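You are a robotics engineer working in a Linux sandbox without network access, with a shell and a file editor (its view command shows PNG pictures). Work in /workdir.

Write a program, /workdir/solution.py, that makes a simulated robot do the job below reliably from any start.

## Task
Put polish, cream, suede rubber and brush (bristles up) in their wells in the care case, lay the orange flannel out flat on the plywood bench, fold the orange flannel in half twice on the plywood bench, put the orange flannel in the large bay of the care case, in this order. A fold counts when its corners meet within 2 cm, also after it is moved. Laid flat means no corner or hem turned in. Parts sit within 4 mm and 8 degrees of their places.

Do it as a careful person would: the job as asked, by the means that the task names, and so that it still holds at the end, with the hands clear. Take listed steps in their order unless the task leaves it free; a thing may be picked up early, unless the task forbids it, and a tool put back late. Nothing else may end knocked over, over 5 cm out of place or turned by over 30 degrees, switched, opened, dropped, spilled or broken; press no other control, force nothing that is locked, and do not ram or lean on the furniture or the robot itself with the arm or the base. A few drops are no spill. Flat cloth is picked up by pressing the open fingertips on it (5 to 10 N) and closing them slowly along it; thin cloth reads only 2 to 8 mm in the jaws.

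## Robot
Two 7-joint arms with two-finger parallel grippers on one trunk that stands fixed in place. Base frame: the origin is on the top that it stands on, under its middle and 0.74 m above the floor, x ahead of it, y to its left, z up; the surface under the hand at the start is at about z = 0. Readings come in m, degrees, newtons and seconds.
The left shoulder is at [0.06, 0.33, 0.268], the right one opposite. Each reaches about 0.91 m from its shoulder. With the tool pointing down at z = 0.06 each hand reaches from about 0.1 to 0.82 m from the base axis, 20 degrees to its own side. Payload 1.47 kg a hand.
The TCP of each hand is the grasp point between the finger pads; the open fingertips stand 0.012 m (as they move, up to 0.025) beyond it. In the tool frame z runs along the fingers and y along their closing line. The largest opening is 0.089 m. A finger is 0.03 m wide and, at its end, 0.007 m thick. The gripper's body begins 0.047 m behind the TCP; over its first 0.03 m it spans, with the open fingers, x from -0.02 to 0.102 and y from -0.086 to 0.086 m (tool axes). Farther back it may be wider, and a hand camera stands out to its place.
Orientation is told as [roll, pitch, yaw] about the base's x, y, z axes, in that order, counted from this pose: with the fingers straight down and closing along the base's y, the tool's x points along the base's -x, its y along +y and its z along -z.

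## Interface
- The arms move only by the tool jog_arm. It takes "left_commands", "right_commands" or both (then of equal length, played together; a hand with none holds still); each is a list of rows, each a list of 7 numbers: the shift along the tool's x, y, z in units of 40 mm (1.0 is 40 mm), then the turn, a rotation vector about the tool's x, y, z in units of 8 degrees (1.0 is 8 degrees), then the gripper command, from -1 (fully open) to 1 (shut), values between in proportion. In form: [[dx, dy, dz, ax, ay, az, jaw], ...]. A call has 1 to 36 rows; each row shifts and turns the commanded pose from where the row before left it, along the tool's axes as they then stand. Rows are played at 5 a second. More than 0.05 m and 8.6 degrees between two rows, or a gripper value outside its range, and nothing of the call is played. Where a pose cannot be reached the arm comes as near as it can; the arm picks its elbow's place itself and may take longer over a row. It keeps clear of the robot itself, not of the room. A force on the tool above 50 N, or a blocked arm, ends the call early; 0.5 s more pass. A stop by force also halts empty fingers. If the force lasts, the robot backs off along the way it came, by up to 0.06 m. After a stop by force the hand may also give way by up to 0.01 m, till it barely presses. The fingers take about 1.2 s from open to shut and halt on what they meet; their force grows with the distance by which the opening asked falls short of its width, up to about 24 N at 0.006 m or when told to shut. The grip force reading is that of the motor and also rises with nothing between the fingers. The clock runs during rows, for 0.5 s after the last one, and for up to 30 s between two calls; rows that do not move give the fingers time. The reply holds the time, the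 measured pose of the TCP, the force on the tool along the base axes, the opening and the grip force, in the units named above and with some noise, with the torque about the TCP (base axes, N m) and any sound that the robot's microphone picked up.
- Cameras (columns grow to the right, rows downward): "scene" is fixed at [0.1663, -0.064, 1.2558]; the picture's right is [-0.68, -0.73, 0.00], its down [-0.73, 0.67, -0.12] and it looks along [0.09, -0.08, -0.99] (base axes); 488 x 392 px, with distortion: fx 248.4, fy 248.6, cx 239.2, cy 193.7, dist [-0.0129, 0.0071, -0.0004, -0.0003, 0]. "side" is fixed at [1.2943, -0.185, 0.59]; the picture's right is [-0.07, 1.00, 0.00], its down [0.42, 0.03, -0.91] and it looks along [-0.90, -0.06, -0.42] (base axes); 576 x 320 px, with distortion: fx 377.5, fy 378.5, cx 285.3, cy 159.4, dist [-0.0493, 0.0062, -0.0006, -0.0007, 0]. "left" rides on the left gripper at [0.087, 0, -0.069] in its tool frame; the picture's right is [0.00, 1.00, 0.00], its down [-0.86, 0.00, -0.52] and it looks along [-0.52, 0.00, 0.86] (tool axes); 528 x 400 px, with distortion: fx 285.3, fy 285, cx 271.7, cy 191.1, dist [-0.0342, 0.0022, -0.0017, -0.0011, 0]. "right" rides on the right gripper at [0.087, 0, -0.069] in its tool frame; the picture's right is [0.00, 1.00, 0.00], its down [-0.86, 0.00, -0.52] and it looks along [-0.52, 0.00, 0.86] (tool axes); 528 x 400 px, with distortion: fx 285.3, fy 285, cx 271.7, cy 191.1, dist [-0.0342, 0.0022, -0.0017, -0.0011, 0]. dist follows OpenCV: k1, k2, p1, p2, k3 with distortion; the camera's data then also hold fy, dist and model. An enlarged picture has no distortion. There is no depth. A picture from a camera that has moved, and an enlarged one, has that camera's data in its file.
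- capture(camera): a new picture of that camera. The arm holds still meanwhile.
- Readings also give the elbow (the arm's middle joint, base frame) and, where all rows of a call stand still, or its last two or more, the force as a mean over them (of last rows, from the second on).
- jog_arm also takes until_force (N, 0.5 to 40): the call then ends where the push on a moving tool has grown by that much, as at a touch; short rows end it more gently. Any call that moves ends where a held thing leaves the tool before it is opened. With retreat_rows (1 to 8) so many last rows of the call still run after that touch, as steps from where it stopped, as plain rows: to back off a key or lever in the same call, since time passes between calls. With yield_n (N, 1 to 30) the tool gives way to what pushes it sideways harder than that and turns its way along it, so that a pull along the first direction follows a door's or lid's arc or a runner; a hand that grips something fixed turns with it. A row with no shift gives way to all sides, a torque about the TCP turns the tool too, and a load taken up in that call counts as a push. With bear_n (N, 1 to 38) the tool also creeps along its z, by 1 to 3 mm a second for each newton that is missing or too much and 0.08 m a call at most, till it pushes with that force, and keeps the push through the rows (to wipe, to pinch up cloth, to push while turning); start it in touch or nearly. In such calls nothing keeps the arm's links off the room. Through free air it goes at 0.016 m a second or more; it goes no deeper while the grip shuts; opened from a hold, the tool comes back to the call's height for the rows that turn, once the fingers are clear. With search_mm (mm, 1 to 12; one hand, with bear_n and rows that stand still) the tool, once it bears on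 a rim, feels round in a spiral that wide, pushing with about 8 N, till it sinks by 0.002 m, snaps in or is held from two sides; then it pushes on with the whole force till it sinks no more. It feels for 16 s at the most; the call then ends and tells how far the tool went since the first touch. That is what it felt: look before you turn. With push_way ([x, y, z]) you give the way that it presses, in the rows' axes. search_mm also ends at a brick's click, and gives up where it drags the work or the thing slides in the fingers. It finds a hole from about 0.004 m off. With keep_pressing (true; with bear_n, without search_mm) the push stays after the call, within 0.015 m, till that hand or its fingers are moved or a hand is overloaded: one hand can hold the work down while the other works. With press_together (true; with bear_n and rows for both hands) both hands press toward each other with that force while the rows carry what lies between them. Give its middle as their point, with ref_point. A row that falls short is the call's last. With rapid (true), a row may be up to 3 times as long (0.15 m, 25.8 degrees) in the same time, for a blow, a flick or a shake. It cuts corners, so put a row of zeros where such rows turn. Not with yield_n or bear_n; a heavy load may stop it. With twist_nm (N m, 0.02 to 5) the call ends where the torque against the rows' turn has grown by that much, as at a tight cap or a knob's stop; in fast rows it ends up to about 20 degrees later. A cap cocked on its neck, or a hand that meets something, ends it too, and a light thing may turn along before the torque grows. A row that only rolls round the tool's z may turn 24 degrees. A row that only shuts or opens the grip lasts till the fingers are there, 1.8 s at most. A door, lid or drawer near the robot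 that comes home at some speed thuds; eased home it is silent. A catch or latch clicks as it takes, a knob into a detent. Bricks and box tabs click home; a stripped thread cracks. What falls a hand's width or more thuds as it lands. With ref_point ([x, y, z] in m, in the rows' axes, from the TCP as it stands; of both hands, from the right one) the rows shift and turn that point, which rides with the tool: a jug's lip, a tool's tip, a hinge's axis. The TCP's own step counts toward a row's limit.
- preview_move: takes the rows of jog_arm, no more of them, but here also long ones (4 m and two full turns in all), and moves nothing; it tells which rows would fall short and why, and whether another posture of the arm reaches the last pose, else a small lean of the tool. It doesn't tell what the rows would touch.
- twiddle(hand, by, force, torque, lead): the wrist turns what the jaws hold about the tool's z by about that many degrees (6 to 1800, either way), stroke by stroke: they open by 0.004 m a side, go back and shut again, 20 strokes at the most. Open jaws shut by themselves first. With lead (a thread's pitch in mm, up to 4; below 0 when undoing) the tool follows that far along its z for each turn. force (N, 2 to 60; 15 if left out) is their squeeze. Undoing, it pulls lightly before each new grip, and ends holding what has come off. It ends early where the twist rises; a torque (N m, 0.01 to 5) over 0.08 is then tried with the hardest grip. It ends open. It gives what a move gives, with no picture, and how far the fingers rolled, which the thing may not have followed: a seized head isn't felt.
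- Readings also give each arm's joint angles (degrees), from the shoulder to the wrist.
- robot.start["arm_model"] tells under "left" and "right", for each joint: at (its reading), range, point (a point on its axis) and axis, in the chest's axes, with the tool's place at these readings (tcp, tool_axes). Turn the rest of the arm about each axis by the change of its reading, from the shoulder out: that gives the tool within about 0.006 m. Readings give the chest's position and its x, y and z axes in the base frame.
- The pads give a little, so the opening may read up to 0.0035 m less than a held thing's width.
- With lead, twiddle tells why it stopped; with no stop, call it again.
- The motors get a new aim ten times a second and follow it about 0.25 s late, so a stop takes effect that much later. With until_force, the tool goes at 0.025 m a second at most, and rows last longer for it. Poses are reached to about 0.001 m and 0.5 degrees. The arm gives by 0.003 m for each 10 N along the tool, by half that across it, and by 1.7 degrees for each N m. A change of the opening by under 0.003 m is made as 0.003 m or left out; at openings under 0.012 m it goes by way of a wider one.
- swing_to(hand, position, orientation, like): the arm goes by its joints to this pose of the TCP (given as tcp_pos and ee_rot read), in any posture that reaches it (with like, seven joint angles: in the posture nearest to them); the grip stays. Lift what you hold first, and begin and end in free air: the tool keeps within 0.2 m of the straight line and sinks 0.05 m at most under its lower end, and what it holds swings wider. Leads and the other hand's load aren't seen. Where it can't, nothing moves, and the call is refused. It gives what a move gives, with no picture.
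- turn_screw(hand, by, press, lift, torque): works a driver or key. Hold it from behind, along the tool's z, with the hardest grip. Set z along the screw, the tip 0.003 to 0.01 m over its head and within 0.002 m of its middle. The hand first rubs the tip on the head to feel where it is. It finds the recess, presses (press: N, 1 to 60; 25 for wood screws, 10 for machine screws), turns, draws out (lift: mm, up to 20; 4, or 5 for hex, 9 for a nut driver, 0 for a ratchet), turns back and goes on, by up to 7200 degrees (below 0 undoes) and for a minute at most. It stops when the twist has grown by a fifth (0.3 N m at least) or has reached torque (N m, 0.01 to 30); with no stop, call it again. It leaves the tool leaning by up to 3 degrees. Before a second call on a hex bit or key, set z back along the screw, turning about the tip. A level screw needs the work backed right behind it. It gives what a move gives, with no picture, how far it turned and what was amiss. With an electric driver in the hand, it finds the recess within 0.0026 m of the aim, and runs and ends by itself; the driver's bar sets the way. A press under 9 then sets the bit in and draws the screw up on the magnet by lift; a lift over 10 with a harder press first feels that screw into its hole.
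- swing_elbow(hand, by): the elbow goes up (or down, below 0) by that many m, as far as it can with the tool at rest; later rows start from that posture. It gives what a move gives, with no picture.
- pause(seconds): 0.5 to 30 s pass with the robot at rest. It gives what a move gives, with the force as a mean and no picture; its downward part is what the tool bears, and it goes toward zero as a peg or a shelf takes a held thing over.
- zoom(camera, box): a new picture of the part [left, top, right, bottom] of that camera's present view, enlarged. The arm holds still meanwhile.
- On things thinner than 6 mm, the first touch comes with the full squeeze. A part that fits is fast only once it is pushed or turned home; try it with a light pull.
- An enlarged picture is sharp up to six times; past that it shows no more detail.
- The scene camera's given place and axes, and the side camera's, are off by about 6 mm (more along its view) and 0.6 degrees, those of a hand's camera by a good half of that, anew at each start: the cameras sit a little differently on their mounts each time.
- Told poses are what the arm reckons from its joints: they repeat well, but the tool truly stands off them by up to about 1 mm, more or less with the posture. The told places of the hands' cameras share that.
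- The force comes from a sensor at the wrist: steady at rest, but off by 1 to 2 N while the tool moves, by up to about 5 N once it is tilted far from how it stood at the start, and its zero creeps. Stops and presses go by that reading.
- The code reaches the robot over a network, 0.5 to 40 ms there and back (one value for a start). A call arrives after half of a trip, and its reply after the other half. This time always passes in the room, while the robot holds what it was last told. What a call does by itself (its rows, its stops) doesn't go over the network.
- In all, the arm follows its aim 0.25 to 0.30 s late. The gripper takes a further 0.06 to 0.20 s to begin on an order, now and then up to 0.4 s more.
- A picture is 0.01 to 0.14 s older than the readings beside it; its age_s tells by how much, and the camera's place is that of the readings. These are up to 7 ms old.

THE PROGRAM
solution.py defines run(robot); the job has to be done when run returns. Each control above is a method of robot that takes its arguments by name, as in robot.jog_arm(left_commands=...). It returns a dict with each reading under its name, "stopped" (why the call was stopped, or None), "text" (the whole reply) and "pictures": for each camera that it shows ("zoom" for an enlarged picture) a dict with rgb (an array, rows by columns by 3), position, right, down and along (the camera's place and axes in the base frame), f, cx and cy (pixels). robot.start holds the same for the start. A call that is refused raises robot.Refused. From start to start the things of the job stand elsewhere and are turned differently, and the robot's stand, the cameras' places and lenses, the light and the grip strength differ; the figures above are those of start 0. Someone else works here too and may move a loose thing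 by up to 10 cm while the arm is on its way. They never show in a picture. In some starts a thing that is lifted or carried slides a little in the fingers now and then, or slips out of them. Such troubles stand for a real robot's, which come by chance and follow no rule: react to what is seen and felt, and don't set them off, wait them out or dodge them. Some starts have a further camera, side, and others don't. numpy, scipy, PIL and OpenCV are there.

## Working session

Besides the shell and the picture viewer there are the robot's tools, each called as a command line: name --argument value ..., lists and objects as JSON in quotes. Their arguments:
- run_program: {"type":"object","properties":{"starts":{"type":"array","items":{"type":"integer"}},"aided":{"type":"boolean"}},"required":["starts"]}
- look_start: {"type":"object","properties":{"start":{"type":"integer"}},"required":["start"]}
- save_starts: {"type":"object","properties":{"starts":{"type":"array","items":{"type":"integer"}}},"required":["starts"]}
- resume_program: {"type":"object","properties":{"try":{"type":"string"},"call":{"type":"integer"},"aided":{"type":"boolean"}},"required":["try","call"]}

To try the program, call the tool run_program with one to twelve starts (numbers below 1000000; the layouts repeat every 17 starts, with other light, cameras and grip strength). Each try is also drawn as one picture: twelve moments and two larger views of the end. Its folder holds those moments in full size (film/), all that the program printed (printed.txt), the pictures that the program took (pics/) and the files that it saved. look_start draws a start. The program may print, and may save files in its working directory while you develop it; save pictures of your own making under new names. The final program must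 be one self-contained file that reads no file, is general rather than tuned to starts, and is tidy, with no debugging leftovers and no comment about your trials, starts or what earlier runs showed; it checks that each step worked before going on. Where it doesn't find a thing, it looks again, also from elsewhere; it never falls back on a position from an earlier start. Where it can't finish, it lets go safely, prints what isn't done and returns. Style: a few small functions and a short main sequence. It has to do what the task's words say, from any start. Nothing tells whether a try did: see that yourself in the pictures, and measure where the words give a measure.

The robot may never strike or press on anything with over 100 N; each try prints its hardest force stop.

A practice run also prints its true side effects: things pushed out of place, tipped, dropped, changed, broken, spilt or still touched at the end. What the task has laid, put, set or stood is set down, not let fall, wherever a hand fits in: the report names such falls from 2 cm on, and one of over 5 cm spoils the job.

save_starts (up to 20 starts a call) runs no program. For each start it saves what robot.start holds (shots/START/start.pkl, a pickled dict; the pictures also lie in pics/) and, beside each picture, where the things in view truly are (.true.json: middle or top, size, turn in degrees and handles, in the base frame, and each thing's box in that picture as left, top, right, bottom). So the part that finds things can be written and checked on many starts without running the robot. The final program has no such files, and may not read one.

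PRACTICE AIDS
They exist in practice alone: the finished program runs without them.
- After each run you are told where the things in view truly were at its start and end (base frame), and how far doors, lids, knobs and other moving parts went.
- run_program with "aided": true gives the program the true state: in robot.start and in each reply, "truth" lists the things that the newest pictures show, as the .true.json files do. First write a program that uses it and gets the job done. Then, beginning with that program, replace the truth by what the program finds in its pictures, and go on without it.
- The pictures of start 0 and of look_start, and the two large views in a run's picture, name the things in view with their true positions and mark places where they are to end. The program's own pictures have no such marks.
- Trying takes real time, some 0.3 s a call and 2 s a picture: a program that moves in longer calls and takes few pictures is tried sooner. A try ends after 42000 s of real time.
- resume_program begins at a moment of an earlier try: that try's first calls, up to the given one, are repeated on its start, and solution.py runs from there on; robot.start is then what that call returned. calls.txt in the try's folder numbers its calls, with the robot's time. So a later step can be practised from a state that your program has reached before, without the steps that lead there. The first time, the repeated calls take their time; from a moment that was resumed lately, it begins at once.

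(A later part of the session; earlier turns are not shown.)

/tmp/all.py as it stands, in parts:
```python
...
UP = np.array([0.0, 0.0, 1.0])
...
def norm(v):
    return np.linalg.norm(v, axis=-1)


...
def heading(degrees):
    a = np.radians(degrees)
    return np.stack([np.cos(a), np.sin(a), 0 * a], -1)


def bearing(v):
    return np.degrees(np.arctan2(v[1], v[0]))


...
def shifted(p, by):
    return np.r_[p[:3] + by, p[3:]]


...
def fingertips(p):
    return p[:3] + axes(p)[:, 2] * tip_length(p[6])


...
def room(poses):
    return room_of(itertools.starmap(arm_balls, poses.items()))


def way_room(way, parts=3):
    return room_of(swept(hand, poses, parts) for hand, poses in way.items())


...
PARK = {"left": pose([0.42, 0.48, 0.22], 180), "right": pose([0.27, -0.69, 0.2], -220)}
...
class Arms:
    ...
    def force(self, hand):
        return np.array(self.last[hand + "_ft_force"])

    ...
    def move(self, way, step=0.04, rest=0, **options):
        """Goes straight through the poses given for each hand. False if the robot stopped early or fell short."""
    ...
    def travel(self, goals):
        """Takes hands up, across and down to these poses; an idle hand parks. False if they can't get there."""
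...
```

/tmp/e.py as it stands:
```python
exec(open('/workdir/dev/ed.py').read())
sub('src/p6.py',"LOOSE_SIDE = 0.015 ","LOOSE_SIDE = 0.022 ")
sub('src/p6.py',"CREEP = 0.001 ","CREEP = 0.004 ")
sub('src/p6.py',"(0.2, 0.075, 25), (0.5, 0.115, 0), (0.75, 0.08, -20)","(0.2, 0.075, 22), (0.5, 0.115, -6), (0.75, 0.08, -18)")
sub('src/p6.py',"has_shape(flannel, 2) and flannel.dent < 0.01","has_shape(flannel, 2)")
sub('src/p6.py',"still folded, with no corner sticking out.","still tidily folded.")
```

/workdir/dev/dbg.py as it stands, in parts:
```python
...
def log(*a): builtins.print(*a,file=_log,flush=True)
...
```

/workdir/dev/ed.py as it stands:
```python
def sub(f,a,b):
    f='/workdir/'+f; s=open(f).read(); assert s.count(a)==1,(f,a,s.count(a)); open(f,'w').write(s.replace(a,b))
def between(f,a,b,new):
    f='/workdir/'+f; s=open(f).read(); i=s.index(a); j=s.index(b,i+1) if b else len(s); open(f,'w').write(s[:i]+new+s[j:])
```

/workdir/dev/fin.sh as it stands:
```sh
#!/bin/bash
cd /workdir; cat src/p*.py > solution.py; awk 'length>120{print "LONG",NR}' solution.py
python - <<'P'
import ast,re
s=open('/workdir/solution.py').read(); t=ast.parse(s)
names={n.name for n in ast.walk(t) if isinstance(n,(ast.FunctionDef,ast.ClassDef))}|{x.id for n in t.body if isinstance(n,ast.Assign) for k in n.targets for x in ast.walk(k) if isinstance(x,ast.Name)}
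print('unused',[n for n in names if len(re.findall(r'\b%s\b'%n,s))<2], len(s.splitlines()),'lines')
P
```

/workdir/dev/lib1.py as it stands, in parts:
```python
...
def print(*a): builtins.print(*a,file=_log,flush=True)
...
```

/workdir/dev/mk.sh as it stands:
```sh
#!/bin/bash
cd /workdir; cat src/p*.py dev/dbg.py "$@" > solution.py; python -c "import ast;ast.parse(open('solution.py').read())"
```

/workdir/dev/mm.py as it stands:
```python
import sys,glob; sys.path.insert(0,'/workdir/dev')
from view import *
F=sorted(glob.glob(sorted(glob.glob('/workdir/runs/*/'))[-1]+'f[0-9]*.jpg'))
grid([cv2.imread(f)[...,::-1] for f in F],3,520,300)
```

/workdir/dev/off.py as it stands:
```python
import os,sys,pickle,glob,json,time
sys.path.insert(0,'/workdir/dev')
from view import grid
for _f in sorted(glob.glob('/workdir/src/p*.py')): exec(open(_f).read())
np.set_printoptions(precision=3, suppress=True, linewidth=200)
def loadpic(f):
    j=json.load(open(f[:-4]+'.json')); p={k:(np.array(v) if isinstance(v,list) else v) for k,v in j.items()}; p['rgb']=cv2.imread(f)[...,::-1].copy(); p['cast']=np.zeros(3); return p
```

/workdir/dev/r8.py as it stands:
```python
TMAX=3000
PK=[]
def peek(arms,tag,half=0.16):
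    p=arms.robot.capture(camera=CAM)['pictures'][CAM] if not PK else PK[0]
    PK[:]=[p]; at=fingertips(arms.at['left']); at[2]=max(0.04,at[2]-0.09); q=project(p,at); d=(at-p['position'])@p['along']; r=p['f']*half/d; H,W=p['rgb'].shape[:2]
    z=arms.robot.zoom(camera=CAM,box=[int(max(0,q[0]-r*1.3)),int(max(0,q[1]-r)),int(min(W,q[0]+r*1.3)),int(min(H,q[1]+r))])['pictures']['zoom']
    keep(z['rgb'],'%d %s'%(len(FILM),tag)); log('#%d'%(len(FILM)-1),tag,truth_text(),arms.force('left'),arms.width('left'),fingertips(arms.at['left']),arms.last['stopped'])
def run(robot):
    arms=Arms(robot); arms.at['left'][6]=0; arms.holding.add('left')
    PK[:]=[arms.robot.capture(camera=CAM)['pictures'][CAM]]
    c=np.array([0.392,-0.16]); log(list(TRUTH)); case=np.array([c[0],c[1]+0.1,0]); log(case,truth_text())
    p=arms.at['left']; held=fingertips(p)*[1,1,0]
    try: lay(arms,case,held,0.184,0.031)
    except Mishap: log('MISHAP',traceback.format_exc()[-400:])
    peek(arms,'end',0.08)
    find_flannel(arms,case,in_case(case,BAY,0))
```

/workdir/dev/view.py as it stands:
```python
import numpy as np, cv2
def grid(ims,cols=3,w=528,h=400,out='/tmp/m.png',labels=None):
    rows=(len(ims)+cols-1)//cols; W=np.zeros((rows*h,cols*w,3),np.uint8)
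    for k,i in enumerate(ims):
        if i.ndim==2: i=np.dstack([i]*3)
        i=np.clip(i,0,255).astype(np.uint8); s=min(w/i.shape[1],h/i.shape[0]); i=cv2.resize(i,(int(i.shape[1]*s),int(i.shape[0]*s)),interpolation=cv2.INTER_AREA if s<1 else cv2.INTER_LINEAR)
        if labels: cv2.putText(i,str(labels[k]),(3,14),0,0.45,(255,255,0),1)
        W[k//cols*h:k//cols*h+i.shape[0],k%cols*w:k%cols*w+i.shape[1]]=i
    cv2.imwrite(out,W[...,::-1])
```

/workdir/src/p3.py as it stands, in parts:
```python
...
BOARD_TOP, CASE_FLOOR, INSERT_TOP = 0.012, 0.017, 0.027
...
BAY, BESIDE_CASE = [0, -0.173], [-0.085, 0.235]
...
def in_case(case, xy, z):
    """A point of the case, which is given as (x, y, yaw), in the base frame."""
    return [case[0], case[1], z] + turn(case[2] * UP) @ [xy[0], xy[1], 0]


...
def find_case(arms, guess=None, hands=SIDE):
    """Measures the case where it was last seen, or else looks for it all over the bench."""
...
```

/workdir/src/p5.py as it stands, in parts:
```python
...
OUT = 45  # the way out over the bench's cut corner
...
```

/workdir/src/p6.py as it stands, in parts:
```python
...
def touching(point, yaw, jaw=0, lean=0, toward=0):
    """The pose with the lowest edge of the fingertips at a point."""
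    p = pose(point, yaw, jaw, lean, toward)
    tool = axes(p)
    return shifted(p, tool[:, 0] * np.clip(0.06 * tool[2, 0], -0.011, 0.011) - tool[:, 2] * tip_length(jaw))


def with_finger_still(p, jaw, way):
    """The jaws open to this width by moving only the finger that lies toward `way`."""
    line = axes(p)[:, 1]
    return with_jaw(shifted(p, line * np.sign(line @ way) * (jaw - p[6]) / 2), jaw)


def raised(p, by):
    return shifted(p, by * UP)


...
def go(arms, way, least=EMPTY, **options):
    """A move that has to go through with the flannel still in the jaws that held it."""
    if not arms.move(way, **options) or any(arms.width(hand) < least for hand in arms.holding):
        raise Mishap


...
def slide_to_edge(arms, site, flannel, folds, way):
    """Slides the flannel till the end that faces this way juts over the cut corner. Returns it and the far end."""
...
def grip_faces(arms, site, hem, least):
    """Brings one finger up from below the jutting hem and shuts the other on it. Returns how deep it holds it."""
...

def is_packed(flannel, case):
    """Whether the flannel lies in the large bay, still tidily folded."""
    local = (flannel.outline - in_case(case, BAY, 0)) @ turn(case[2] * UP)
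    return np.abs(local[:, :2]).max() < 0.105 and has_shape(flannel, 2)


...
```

View /tmp/m.png

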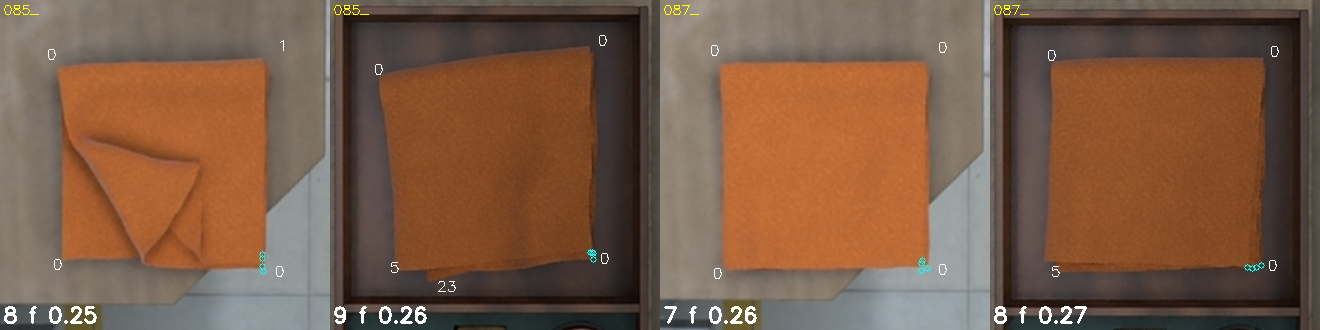

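```bash
cd /workdir; sed -i "s/c=np.array(TRUTH\['wooden care case'\]\['centre'\]);/c=np.array([0.392,-0.16]); log(list(TRUTH));/" dev/r8.py; dev/mk.sh dev/d2.py dev/r8.py dev/e.py
```

```text
(no output)
```

resume_program --try "088_start107" --call 462 --aided true

```text
start 107: the program ran to its end; ended at 800 s after 12 calls; force stops 0; side effects: care case is still touched; care flannel is still touched; picture: runs/092_start107/film.png
truly, at the start (base frame, m): red polish tin middle [0.222, -0.315, 0.025], turned 90.0 degrees; blue cream jar middle [0.188, -0.003, 0.033], turned -89.0 degrees; shoe brush middle [0.222, -0.195, 0.028], turned 90.0 degrees; grey suede rubber middle [0.152, -0.08, 0.02], turned -146.0 degrees; orange flannel middle [0.249, 0.14, 0.021], its own corners [[0.339, 0.163, 0.001], [0.253, 0.209, 0.002], [0.144, 0.153, 0.001], [0.285, 0.056, 0.004]], 27% lying open; plywood bench top [0.152, -0.21, 0.0], turned 90.0 degrees; large bay of the care case top [0.392, -0.232, 0.017], turned 90.0 degrees; wooden care case middle [0.392, -0.16, 0.027], turned 90.0 degrees; care kit board middle [0.337, -0.16, 0.006], turned 90.0 degrees
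truly, at the end (base frame, m): red polish tin middle [0.453, -0.092, 0.03], turned 106.0 degrees; blue cream jar middle [0.451, -0.025, 0.038], turned -90.0 degrees; shoe brush middle [0.385, -0.061, 0.033], turned 90.0 degrees; grey suede rubber middle [0.322, -0.061, 0.029], turned -90.0 degrees; orange flannel middle [0.393, -0.235, 0.024], its own corners [[0.454, -0.172, 0.06], [0.459, -0.182, 0.054], [0.455, -0.177, 0.054], [0.456, -0.179, 0.057]], 25% lying open; plywood bench top [0.152, -0.21, 0.0], turned 90.0 degrees; large bay of the care case top [0.392, -0.233, 0.017], turned 90.0 degrees; wooden care case middle [0.392, -0.16, 0.027], turned 90.0 degrees; care kit board middle [0.337, -0.16, 0.006], turned 90.0 degrees
```

```bash
cd /workdir; R=$(ls -d runs/*/ | tail -1); cut -c1-260 ${R}log.txt; python dev/mm.py
```

```text
['red polish tin', 'blue cream jar', 'shoe brush', 'grey suede rubber', 'orange flannel', 'plywood bench', 'large bay of the care case']
[ 0.392 -0.06   0.   ] open 0.26 G 13 [[2, 5, 27], [-1, -5, 21], [0, 1, 21], [-1, -1, 25]]
short [-0.0016 -0.0014 -0.0034  0.3003  0.214  -0.3524  0.    ] 0.026643520745503368
#0 up open 0.09 G 12 [[-1, 5, 276], [1, -5, 270], [1, 1, 271], [-1, -1, 272]] [-0.3 -1.3 -0.1] 0.0046 [0.4096 0.3355 0.2466] None
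#1 over open 0.10 G 13 [[2, 5, 238], [-1, -5, 231], [0, 1, 232], [-1, -1, 234]] [ 0.3 -1.   0.1] 0.0046 [ 0.3221 -0.3024  0.2116] None
MISHAP ne 1752, in run
    try: lay(arms,case,held,0.184,0.031)
         ~~~^^^^^^^^^^^^^^^^^^^^^^^^^^^^
  File "solution.py", line 1770, in lay
    go(arms, {"left": way[5:]}, step=0.01, rest=2, until_force=10); peek(arms,'down',0.08); log(arms.at['left']-way[-1])
    ~~^^^^^^^^^^^^^^^^^^^^^^^^^^^^^^^^^^^^^^^^^^^^^^^^^^^^^^^^^^^^
  File "solution.py", line 1149, in go
    raise Mishap
<run_path>.Mishap

#2 end open 0.25 G 13 [[3, 5, 60], [-2, -5, 54], [-1, 1, 54], [-1, -1, 57]] [-0.4 -0.4  2.2] 0.0046 [ 0.4399 -0.1871  0.0387] stopped in row 28 (left hand): the force on the tool changed by as much as was asked; the commanded pose now lies on the row's line, a
#3 f t800 [147, 142] dent 30 r5 s22 [] open 0.25 G 13 [[2, 5, 60], [-1, -5, 54], [0, 1, 54], [-1, -1, 57]]
```

View /tmp/m.png

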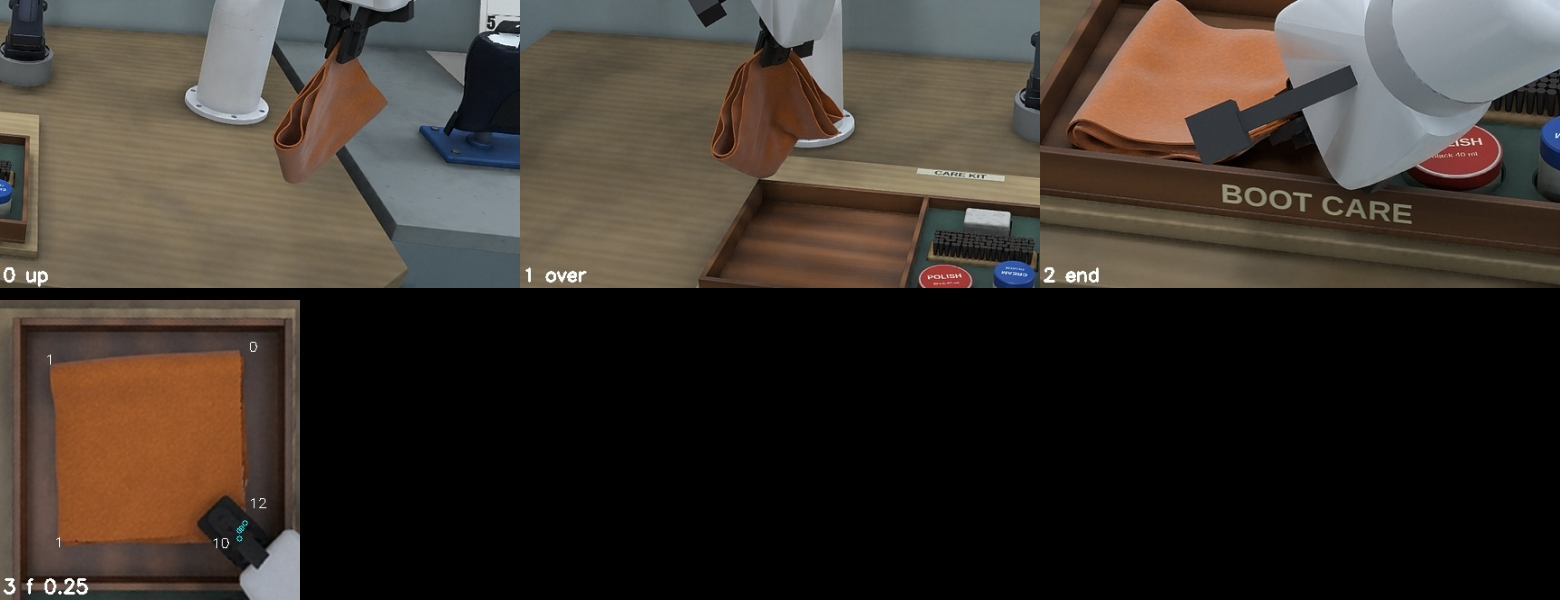

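```bash
cd /workdir; cat > dev/e.py <<'P'
CAM='side'
def trailing(point, yaw, lean):
    poses = [touching(point, yaw, 0, lean, yaw + 90 + outward) for outward in range(0, 60, 3)]
    return next((p for p in poses if room({"left": p}) > 0.01), poses[-1])
def lay(arms,case,held,body,depth):
    onward=heading(case[2] + 45)
    end = in_case(case, BAY, CASE_FLOOR) + ((body - depth) / 2 - 0.006) * onward
    way = [touching(held - back * heading(OUT) + z * UP, OUT + 90, 0, lean, OUT + 180)
           for back, z, lean in ((0.005, 0.03, 35), (0.04, 0.11, 10), (0.11, 0.25, 0))]
    way += [trailing(end + ahead * onward + z * UP, case[2] + 135, 35) for ahead, z in (
        (0.05 - body, body + 0.05), (0.02 - body, body + 0.012), (0.035 - body, body - 0.018), (-0.035, 0.06),
        (0, 0.018))]
    go(arms, {"left": way[:3]}, step=0.012, rest=1)
    go(arms, {"left": way[3:5]}, step=0.015, rest=4)
    go(arms, {"left": way[5:]}, step=0.01, rest=2, until_force=10); log(arms.at['left']-way[-1],arms.force('left'))
    arms.holding.clear()
    arms.move({"left": with_finger_still(way[-1], 0.016, -onward)}, rest=2); peek(arms,'open',0.08)
    arms.move({"left": [shifted(arms.at["left"], ahead * onward + z * UP)
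                        for ahead, z in ((0.022, 0.018), (0.04, 0.05))]}, step=0.008)
    p=touching(end+0.012*onward,case[2]+135,0,15,case[2]+225)
    arms.move({"left": raised(p,0.04)},step=0.015); peek(arms,'free',0.06)
    arms.move({"left": p},step=0.005,until_force=4); log(fingertips(arms.at['left']),arms.force('left'))
    arms.move({"left": raised(p,0.05)},step=0.01)
P
dev/mk.sh dev/d2.py dev/r8.py dev/e.py
```

```text
(no output)
```

resume_program --try "088_start107" --call 462 --aided true

```text
start 107: the program ran to its end; ended at 813 s after 19 calls; force stops 0; side effects: none; picture: runs/093_start107/film.png
truly, at the start (base frame, m): red polish tin middle [0.222, -0.315, 0.025], turned 90.0 degrees; blue cream jar middle [0.188, -0.003, 0.033], turned -89.0 degrees; shoe brush middle [0.222, -0.195, 0.028], turned 90.0 degrees; grey suede rubber middle [0.152, -0.08, 0.02], turned -146.0 degrees; orange flannel middle [0.249, 0.14, 0.021], its own corners [[0.339, 0.163, 0.001], [0.253, 0.209, 0.002], [0.144, 0.153, 0.001], [0.285, 0.056, 0.004]], 27% lying open; plywood bench top [0.152, -0.21, 0.0], turned 90.0 degrees; large bay of the care case top [0.392, -0.232, 0.017], turned 90.0 degrees; wooden care case middle [0.392, -0.16, 0.027], turned 90.0 degrees; care kit board middle [0.337, -0.16, 0.006], turned 90.0 degrees
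truly, at the end (base frame, m): red polish tin middle [0.452, -0.092, 0.03], turned 106.0 degrees; blue cream jar middle [0.451, -0.025, 0.038], turned -90.0 degrees; shoe brush middle [0.385, -0.061, 0.033], turned 90.0 degrees; grey suede rubber middle [0.322, -0.061, 0.029], turned -90.0 degrees; orange flannel middle [0.398, -0.229, 0.021], its own corners [[0.468, -0.158, 0.021], [0.472, -0.166, 0.019], [0.471, -0.161, 0.018], [0.467, -0.169, 0.034]], 26% lying open; plywood bench top [0.152, -0.21, 0.0], turned 90.0 degrees; large bay of the care case top [0.392, -0.233, 0.017], turned 90.0 degrees; wooden care case middle [0.392, -0.16, 0.027], turned 90.0 degrees; far heel margin middle [0.108, 0.673, 0.186], turned to 74.5 degrees (shut 0.0, open 80.0); care kit board middle [0.337, -0.16, 0.006], turned 90.0 degrees
truly, parts that move: far heel margin turns from 0 (shut) to 80 (open) degrees: 74.5 at the start, 74.5 to 74.5 on the way, 74.5 at the end
```

```bash
cd /workdir; R=$(ls -d runs/*/ | tail -1); cut -c1-260 ${R}log.txt; python dev/mm.py
```

```text
['red polish tin', 'blue cream jar', 'shoe brush', 'grey suede rubber', 'orange flannel', 'plywood bench', 'large bay of the care case']
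[ 0.392 -0.06   0.   ] open 0.26 G 13 [[2, 5, 27], [-1, -5, 21], [0, 1, 21], [-1, -1, 25]]
[-0.0004  0.0007  0.0006  0.2315 -0.0248 -0.0246  0.    ] [-0.1 -1.2  0.9]
#0 open open 0.24 G 13 [[2, 5, 66], [0, -5, 59], [2, 1, 58], [-4, -1, 64]] [-0.3 -0.4  0.6] 0.0164 [ 0.4374 -0.1886  0.0396] None
#1 free open 0.26 G 20 [[3, 5, 21], [0, -4, 19], [3, 0, 18], [-6, -1, 36]] [-0.1 -1.3  0.2] 0.0 [ 0.4496 -0.1742  0.0571] None
[ 0.4515 -0.1751  0.0224] [-0.2 -1.2  1.4]
#2 end open 0.26 G 18 [[3, 5, 21], [0, -4, 19], [3, 1, 18], [-6, -2, 34]] [-0.2 -1.2  0. ] 0.0 [ 0.4489 -0.1753  0.0654] None
#3 f t813 [147, 143] dent 6 r2 s24 [2] open 0.26 G 18 [[3, 5, 21], [0, -4, 19], [3, 1, 18], [-6, -2, 34]]
```

View /tmp/m.png

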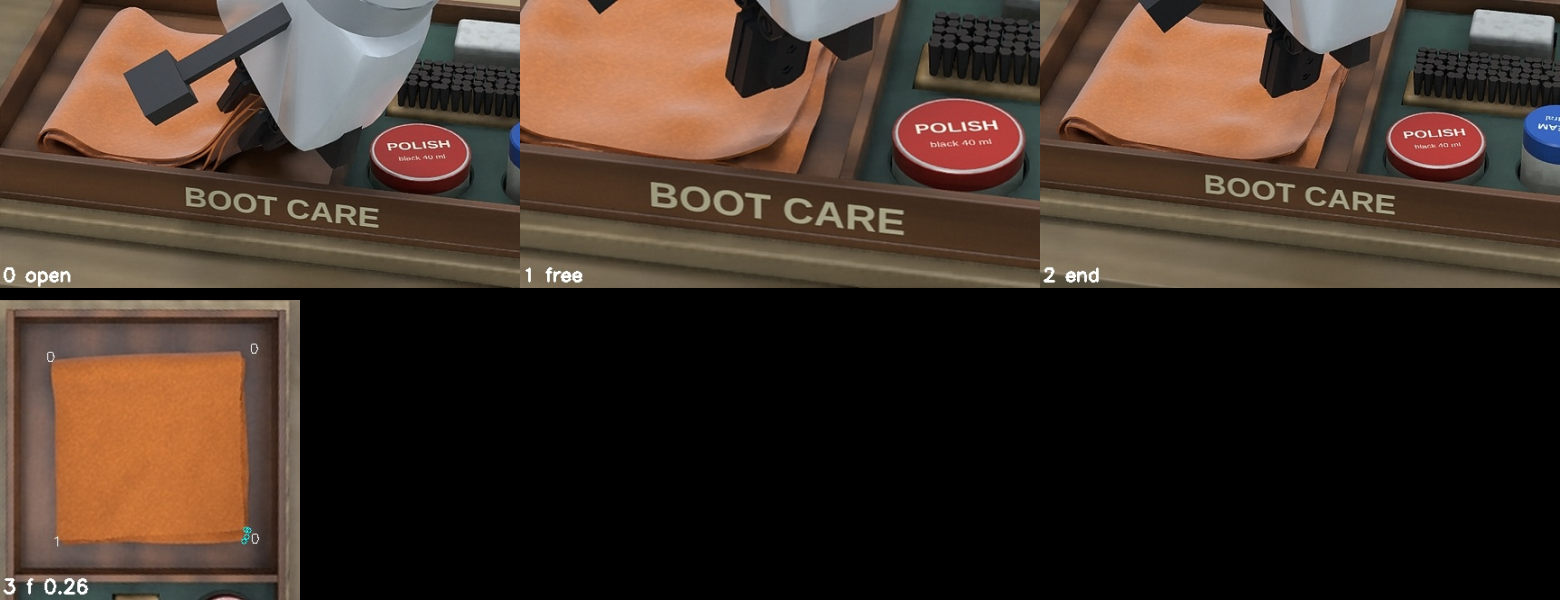

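```bash
cd /workdir; cat > dev/e.py <<'P'
CAM='side'
def trailing(point, yaw, lean):
    poses = [touching(point, yaw, 0, lean, yaw + 90 + outward) for outward in range(0, 60, 3)]
    return next((p for p in poses if room({"left": p}) > 0.01), poses[-1])
def lay(arms,case,held,body,depth):
    onward=heading(case[2] + 45)
    end = in_case(case, BAY, CASE_FLOOR) + ((body - depth) / 2 - 0.016) * onward
    way = [touching(held - back * heading(OUT) + z * UP, OUT + 90, 0, lean, OUT + 180)
           for back, z, lean in ((0.005, 0.03, 35), (0.04, 0.11, 10), (0.11, 0.25, 0))]
    way += [trailing(end + ahead * onward + z * UP, case[2] + 135, lean) for ahead, z, lean in (
        (0.06 - body, body + 0.05, 30), (0.028 - body, body + 0.012, 30), (0.043 - body, body - 0.018, 30), (-0.025, 0.065, 42),
        (0, 0.034, 50))]
    go(arms, {"left": way[:3]}, step=0.012, rest=1)
    go(arms, {"left": way[3:5]}, step=0.015, rest=4)
    go(arms, {"left": way[5:]}, step=0.01, rest=2, until_force=10); log(arms.at['left']-way[-1],arms.force('left'))
    arms.holding.clear()
    arms.move({"left": with_finger_still(way[-1], 0.016, -onward)}, rest=2); peek(arms,'open',0.08)
    arms.move({"left": [shifted(arms.at["left"], ahead * onward + z * UP)
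                        for ahead, z in ((0.04, 0.005), (0.055, 0.05))]}, step=0.008)
P
dev/mk.sh dev/d2.py dev/r8.py dev/e.py
```

```text
(no output)
```

resume_program --try "088_start107" --call 462 --aided true

```text
start 107: the program ran to its end; ended at 807 s after 15 calls; force stops 0; side effects: none; picture: runs/094_start107/film.png
truly, at the start (base frame, m): red polish tin middle [0.222, -0.315, 0.025], turned 90.0 degrees; blue cream jar middle [0.188, -0.003, 0.033], turned -89.0 degrees; shoe brush middle [0.222, -0.195, 0.028], turned 90.0 degrees; grey suede rubber middle [0.152, -0.08, 0.02], turned -146.0 degrees; orange flannel middle [0.249, 0.14, 0.021], its own corners [[0.339, 0.163, 0.001], [0.253, 0.209, 0.002], [0.144, 0.153, 0.001], [0.285, 0.056, 0.004]], 27% lying open; plywood bench top [0.152, -0.21, 0.0], turned 90.0 degrees; large bay of the care case top [0.392, -0.232, 0.017], turned 90.0 degrees; wooden care case middle [0.392, -0.16, 0.027], turned 90.0 degrees; care kit board middle [0.337, -0.16, 0.006], turned 90.0 degrees
truly, at the end (base frame, m): red polish tin middle [0.452, -0.092, 0.03], turned 106.0 degrees; blue cream jar middle [0.451, -0.025, 0.038], turned -90.0 degrees; shoe brush middle [0.385, -0.061, 0.033], turned 90.0 degrees; grey suede rubber middle [0.322, -0.061, 0.029], turned -90.0 degrees; orange flannel middle [0.39, -0.236, 0.022], its own corners [[0.461, -0.167, 0.021], [0.466, -0.174, 0.019], [0.465, -0.169, 0.018], [0.461, -0.177, 0.035]], 26% lying open; plywood bench top [0.152, -0.21, 0.0], turned 90.0 degrees; large bay of the care case top [0.392, -0.233, 0.017], turned 90.0 degrees; wooden care case middle [0.392, -0.16, 0.027], turned 90.0 degrees; far heel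 margin middle [0.108, 0.673, 0.186], turned to 74.5 degrees (shut 0.0, open 80.0); care kit board middle [0.337, -0.16, 0.006], turned 90.0 degrees
truly, parts that move: far heel margin turns from 0 (shut) to 80 (open) degrees: 74.5 at the start, 74.5 to 74.5 on the way, 74.5 at the end
```

```bash
cd /workdir; R=$(ls -d runs/*/ | tail -1); cut -c1-260 ${R}log.txt; python dev/mm.py
```

```text
['red polish tin', 'blue cream jar', 'shoe brush', 'grey suede rubber', 'orange flannel', 'plywood bench', 'large bay of the care case']
[ 0.392 -0.06   0.   ] open 0.26 G 13 [[2, 5, 27], [-1, -5, 21], [0, 1, 21], [-1, -1, 25]]
[-0.0008 -0.0001  0.0003 -0.093  -0.0331 -0.1744  0.    ] [ 0.  -1.   0.6]
#0 open open 0.24 G 13 [[1, 6, 73], [0, -6, 66], [1, 1, 67], [-2, -1, 71]] [ 0.  -1.   0.2] 0.0164 [ 0.4308 -0.1945  0.0561] None
#1 end open 0.26 G 19 [[2, 5, 21], [0, -4, 19], [3, 1, 18], [-5, -2, 35]] [ 0.  -0.9  0.4] 0.0164 [ 0.4696 -0.1558  0.1061] None
#2 f t807 [147, 144] dent 6 r3 s24 [2] open 0.26 G 19 [[2, 5, 21], [0, -4, 19], [3, 1, 18], [-5, -2, 35]]
```

View /tmp/m.png

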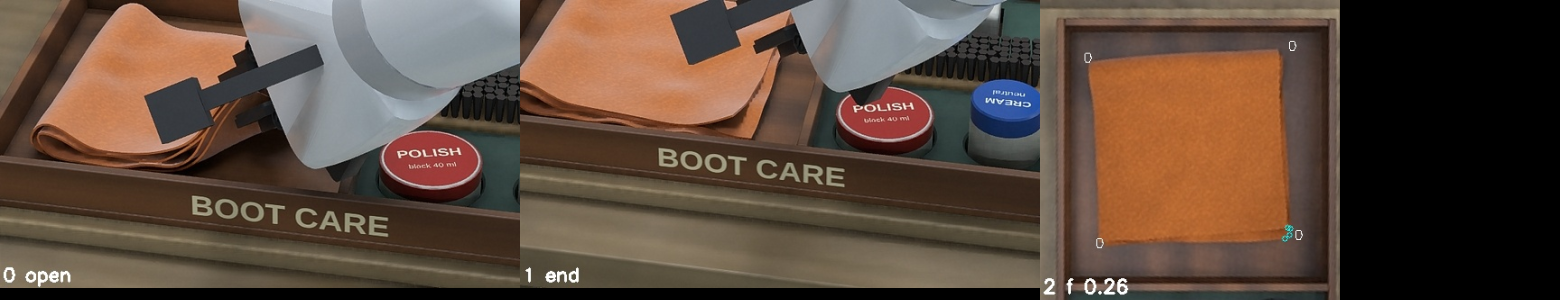

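```bash
cd /workdir; cat > dev/e.py <<'P'
CAM='side'
def trailing(point, yaw, lean):
    poses = [touching(point, yaw, 0, lean, yaw + 90 + outward) for outward in range(0, 60, 3)]
    return next((p for p in poses if room({"left": p}) > 0.01), poses[-1])
def lay(arms,case,held,body,depth):
    onward=heading(case[2] + 45)
    end = in_case(case, BAY, CASE_FLOOR) + ((body - depth) / 2 - 0.011) * onward
    way = [touching(held - back * heading(OUT) + z * UP, OUT + 90, 0, lean, OUT + 180)
           for back, z, lean in ((0.005, 0.03, 35), (0.04, 0.11, 10), (0.11, 0.25, 0))]
    way += [trailing(end + ahead * onward + z * UP, case[2] + 135, lean) for ahead, z, lean in (
        (0.055 - body, body + 0.05, 30), (0.023 - body, body + 0.012, 30), (0.038 - body, body - 0.018, 30), (-0.03, 0.062, 38),
        (0, 0.026, 40))]
    go(arms, {"left": way[:3]}, step=0.012, rest=1)
    go(arms, {"left": way[3:5]}, step=0.015, rest=4)
    go(arms, {"left": way[5:]}, step=0.01, rest=2, until_force=10); log(arms.at['left']-way[-1],arms.force('left'))
    arms.holding.clear()
    arms.move({"left": with_finger_still(way[-1], 0.016, -onward)}, rest=2)
    arms.move({"left": [shifted(arms.at["left"], ahead * onward + z * UP)
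                        for ahead, z in ((0.033, 0.012), (0.045, 0.04))]}, step=0.008)
    p=touching(end+0.02*onward,case[2]+135,0,0,case[2]+225)
    arms.move({"left": raised(p,0.04)},step=0.015); peek(arms,'free',0.06)
    arms.move({"left": p},step=0.005,until_force=4)
    arms.move({"left": arms.at['left']},rest=20,bear_n=15); log(fingertips(arms.at['left']),arms.force('left')); peek(arms,'press',0.06)
    arms.move({"left": raised(p,0.04)},step=0.01); peek(arms,'pressed',0.06)
    p=shifted(p,0.016*onward)
    arms.move({"left": [raised(p,0.035),p]},step=0.005,until_force=4)
    arms.move({"left": arms.at['left']},rest=10,bear_n=10)
    arms.move({"left": raised(p,0.05)},step=0.01)
P
dev/mk.sh dev/d2.py dev/r8.py dev/e.py
```

```text
(no output)
```

resume_program --try "088_start107" --call 462 --aided true

```text
start 107: the program ran to its end; ended at 827 s after 26 calls; force stops 0; side effects: none; picture: runs/095_start107/film.png
truly, at the start (base frame, m): red polish tin middle [0.222, -0.315, 0.025], turned 90.0 degrees; blue cream jar middle [0.188, -0.003, 0.033], turned -89.0 degrees; shoe brush middle [0.222, -0.195, 0.028], turned 90.0 degrees; grey suede rubber middle [0.152, -0.08, 0.02], turned -146.0 degrees; orange flannel middle [0.249, 0.14, 0.021], its own corners [[0.339, 0.163, 0.001], [0.253, 0.209, 0.002], [0.144, 0.153, 0.001], [0.285, 0.056, 0.004]], 27% lying open; plywood bench top [0.152, -0.21, 0.0], turned 90.0 degrees; large bay of the care case top [0.392, -0.232, 0.017], turned 90.0 degrees; wooden care case middle [0.392, -0.16, 0.027], turned 90.0 degrees; care kit board middle [0.337, -0.16, 0.006], turned 90.0 degrees
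truly, at the end (base frame, m): red polish tin middle [0.453, -0.092, 0.03], turned 106.0 degrees; blue cream jar middle [0.451, -0.026, 0.038], turned -90.0 degrees; shoe brush middle [0.385, -0.061, 0.033], turned 90.0 degrees; grey suede rubber middle [0.322, -0.061, 0.029], turned -90.0 degrees; orange flannel middle [0.394, -0.233, 0.022], its own corners [[0.464, -0.161, 0.021], [0.469, -0.17, 0.019], [0.467, -0.164, 0.018], [0.463, -0.172, 0.033]], 27% lying open; plywood bench top [0.152, -0.21, 0.0], turned 90.0 degrees; large bay of the care case top [0.392, -0.233, 0.017], turned 90.0 degrees; wooden care case middle [0.392, -0.16, 0.027], turned 90.0 degrees; far heel margin middle [0.108, 0.673, 0.186], turned to 74.5 degrees (shut 0.0, open 80.0); care kit board middle [0.337, -0.16, 0.006], turned 90.0 degrees
truly, parts that move: far heel margin turns from 0 (shut) to 80 (open) degrees: 74.5 at the start, 74.5 to 74.5 on the way, 74.5 at the end
```

```bash
cd /workdir; R=$(ls -d runs/*/ | tail -1); cut -c1-260 ${R}log.txt; python dev/mm.py
```

```text
['red polish tin', 'blue cream jar', 'shoe brush', 'grey suede rubber', 'orange flannel', 'plywood bench', 'large bay of the care case']
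[ 0.392 -0.06   0.   ] open 0.26 G 13 [[2, 5, 27], [-1, -5, 21], [0, 1, 21], [-1, -1, 25]]
[-0.0003  0.0002  0.0004 -0.3362  0.2299 -0.0531  0.    ] [-0.1 -1.   0.5]
#0 free open 0.27 G 19 [[3, 5, 20], [1, -4, 19], [3, 1, 18], [-6, -2, 35]] [-0.5 -1.6 -0.1] 0.0 [ 0.4531 -0.1726  0.0565] None
[ 0.4541 -0.1755  0.0203] [-2.5  2.  16.1]
#1 press open 0.26 G 9 [[2, 5, 19], [0, -4, 18], [2, 1, 17], [-4, -2, 20]] [-2.5  2.  16.1] 0.0 [ 0.4541 -0.1755  0.0203] None
  SHORT t 811.6 left [  0.4525  -0.1725   0.0818 135.      -0.       0.       0.    ] [-0.0017  0.0025 -0.0106 -0.0993  0.4961  0.6355  0.    ] [40.8, 43.3, 15.1, 82.1, -12.1, 57.0, 13.7] [-0.1, -1.5, 0.1] 
#2 pressed open 0.27 G 18 [[3, 6, 21], [0, -4, 19], [2, 1, 18], [-5, -2, 34]] [-0.1 -1.5  0.1] 0.0 [ 0.4505 -0.1698  0.0464] None
#3 end open 0.27 G 17 [[3, 5, 21], [0, -5, 19], [3, 1, 18], [-6, -2, 33]] [ 0.3 -1.5  0. ] 0.0 [ 0.4634 -0.1599  0.0601] None
#4 f t827 [148, 144] dent 7 r3 s24 [2] open 0.27 G 17 [[3, 5, 21], [0, -5, 19], [3, 1, 18], [-6, -2, 33]]
```

View /tmp/m.png

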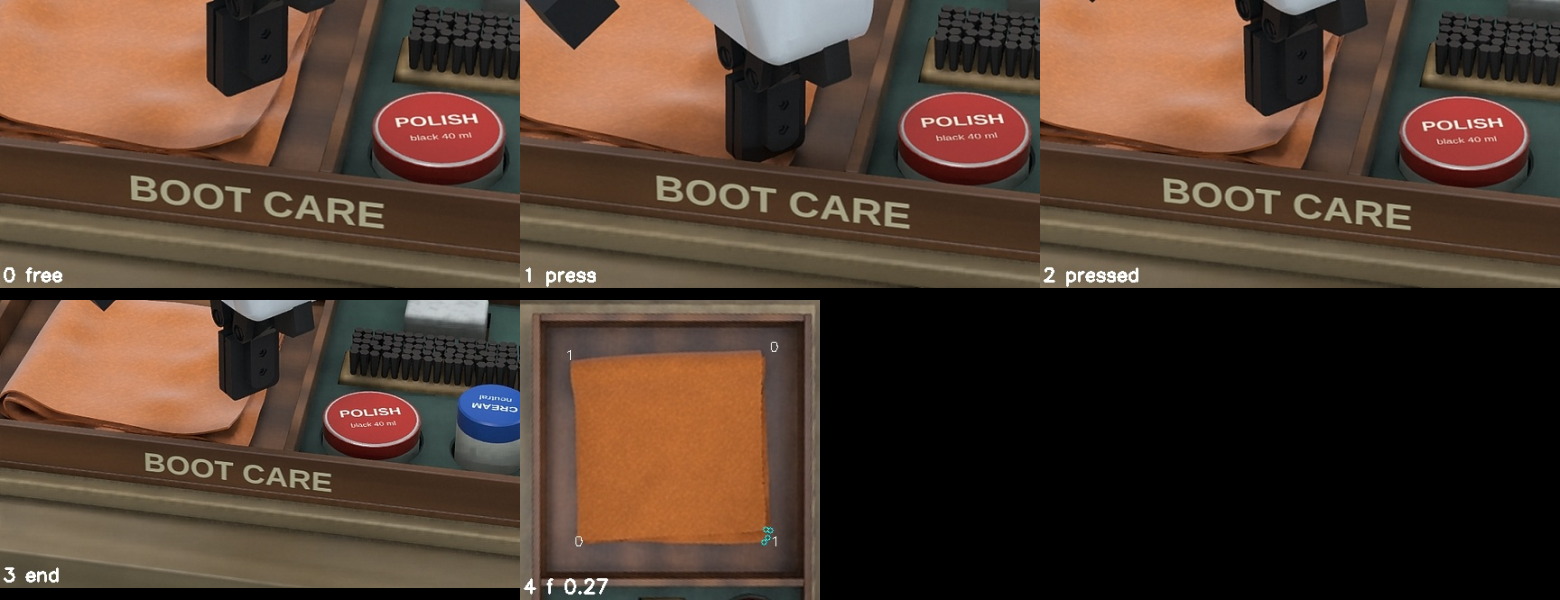

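```bash
cd /workdir; python - <<'P'
exec(open('dev/ed.py').read())
f='src/p6.py'
between(f,'def trailing(','def is_packed(','''def trailing(point, yaw, lean):
    """The left hand's shut fingertips at a point, leaning back along the flannel, and outward as its arm needs."""
    poses = [touching(point, yaw, 0, lean, yaw + 90 + outward) for outward in range(0, 60, 3)]
    return next((p for p in poses if room({"left": p}) > 0.01), poses[-1])


def put_in_bay(arms, site, flannel):
    """Grips the four loose corners at the bench's edge, and draws the flannel into the large bay over its corner."""
    as_folded = norm(flannel.middle - site.edge) > 0.14  # then those corners still point to the robot
    tip, far = slide_to_edge(arms, site, flannel, 2, 180 if as_folded else OUT)
    depth = grip_faces(arms, site, tip, 0.0036)
    case = find_case(arms, site.case, ["right"])
    arms.travel({})
    body, onward = norm(tip.at - far.at) - depth, heading(case[2] + 45)
    end = in_case(case, BAY, CASE_FLOOR) + ((body - depth) / 2 - 0.011) * onward
    way = [touching(tip.at - (depth + back) * heading(OUT) + z * UP, OUT + 90, 0, lean, OUT + 180)
           for back, z, lean in ((0.005, 0.03, 35), (0.04, 0.11, 10), (0.11, 0.25, 0))]
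    way += [trailing(end + ahead * onward + z * UP, case[2] + 135, lean) for ahead, z, lean in (
        (0.055 - body, body + 0.05, 30), (0.023 - body, body + 0.012, 30), (0.038 - body, body - 0.018, 30),
        (-0.03, 0.062, 38), (0, 0.024, 40))]
    go(arms, {"left": way[:3]}, step=0.012, rest=1)
    go(arms, {"left": way[3:5]}, step=0.015, rest=4)
    go(arms, {"left": way[5:]}, step=0.01, rest=2, until_force=10)
    arms.holding.clear()
    arms.move({"left": with_finger_still(way[-1], 0.016, -onward)}, rest=2)
    arms.move({"left": [shifted(arms.at["left"], ahead * onward + z * UP)
                        for ahead, z in ((0.033, 0.012), (0.045, 0.045))]}, step=0.008)


''')
P
dev/fin.sh; cp -r src bak/src_096; python - <<'P'
exec(open('/workdir/dev/off.py').read())
body,depth=0.184,0.031
for cx in (0.392,0.442):
  for cy in (-0.06,-0.11):
    case=np.array([cx,cy,0]); onward=heading(45); end=in_case(case,BAY,CASE_FLOOR)+((body-depth)/2-0.011)*onward
    way=[touching(np.array([cx+0.1005,cy+0.4675,0])-0.106*heading(45)+0.25*UP,135)]+[trailing(end + ahead * onward + z * UP, case[2] + 135, lean) for ahead, z, lean in (
        (0.055 - body, body + 0.05, 30), (0.023 - body, body + 0.012, 30), (0.038 - body, body - 0.018, 30),(-0.03, 0.062, 38), (0, 0.024, 40))]
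    print(cx,cy,[round(bearing(p[4:6])-135) for p in way[1:]],round(way_room({'left':way,'right':[PARK['right']]*6},6),3))
P
```

```text
unused ['__init__', 'run'] 1582 lines
0.392 -0.06 [0, 0, 0, 0, 0] 0.035
0.392 -0.11 [6, 3, 0, 0, 0] 0.011
0.442 -0.06 [3, 0, 0, 0, 0] 0.014
0.442 -0.11 [24, 21, 15, 0, 3] 0.01
```

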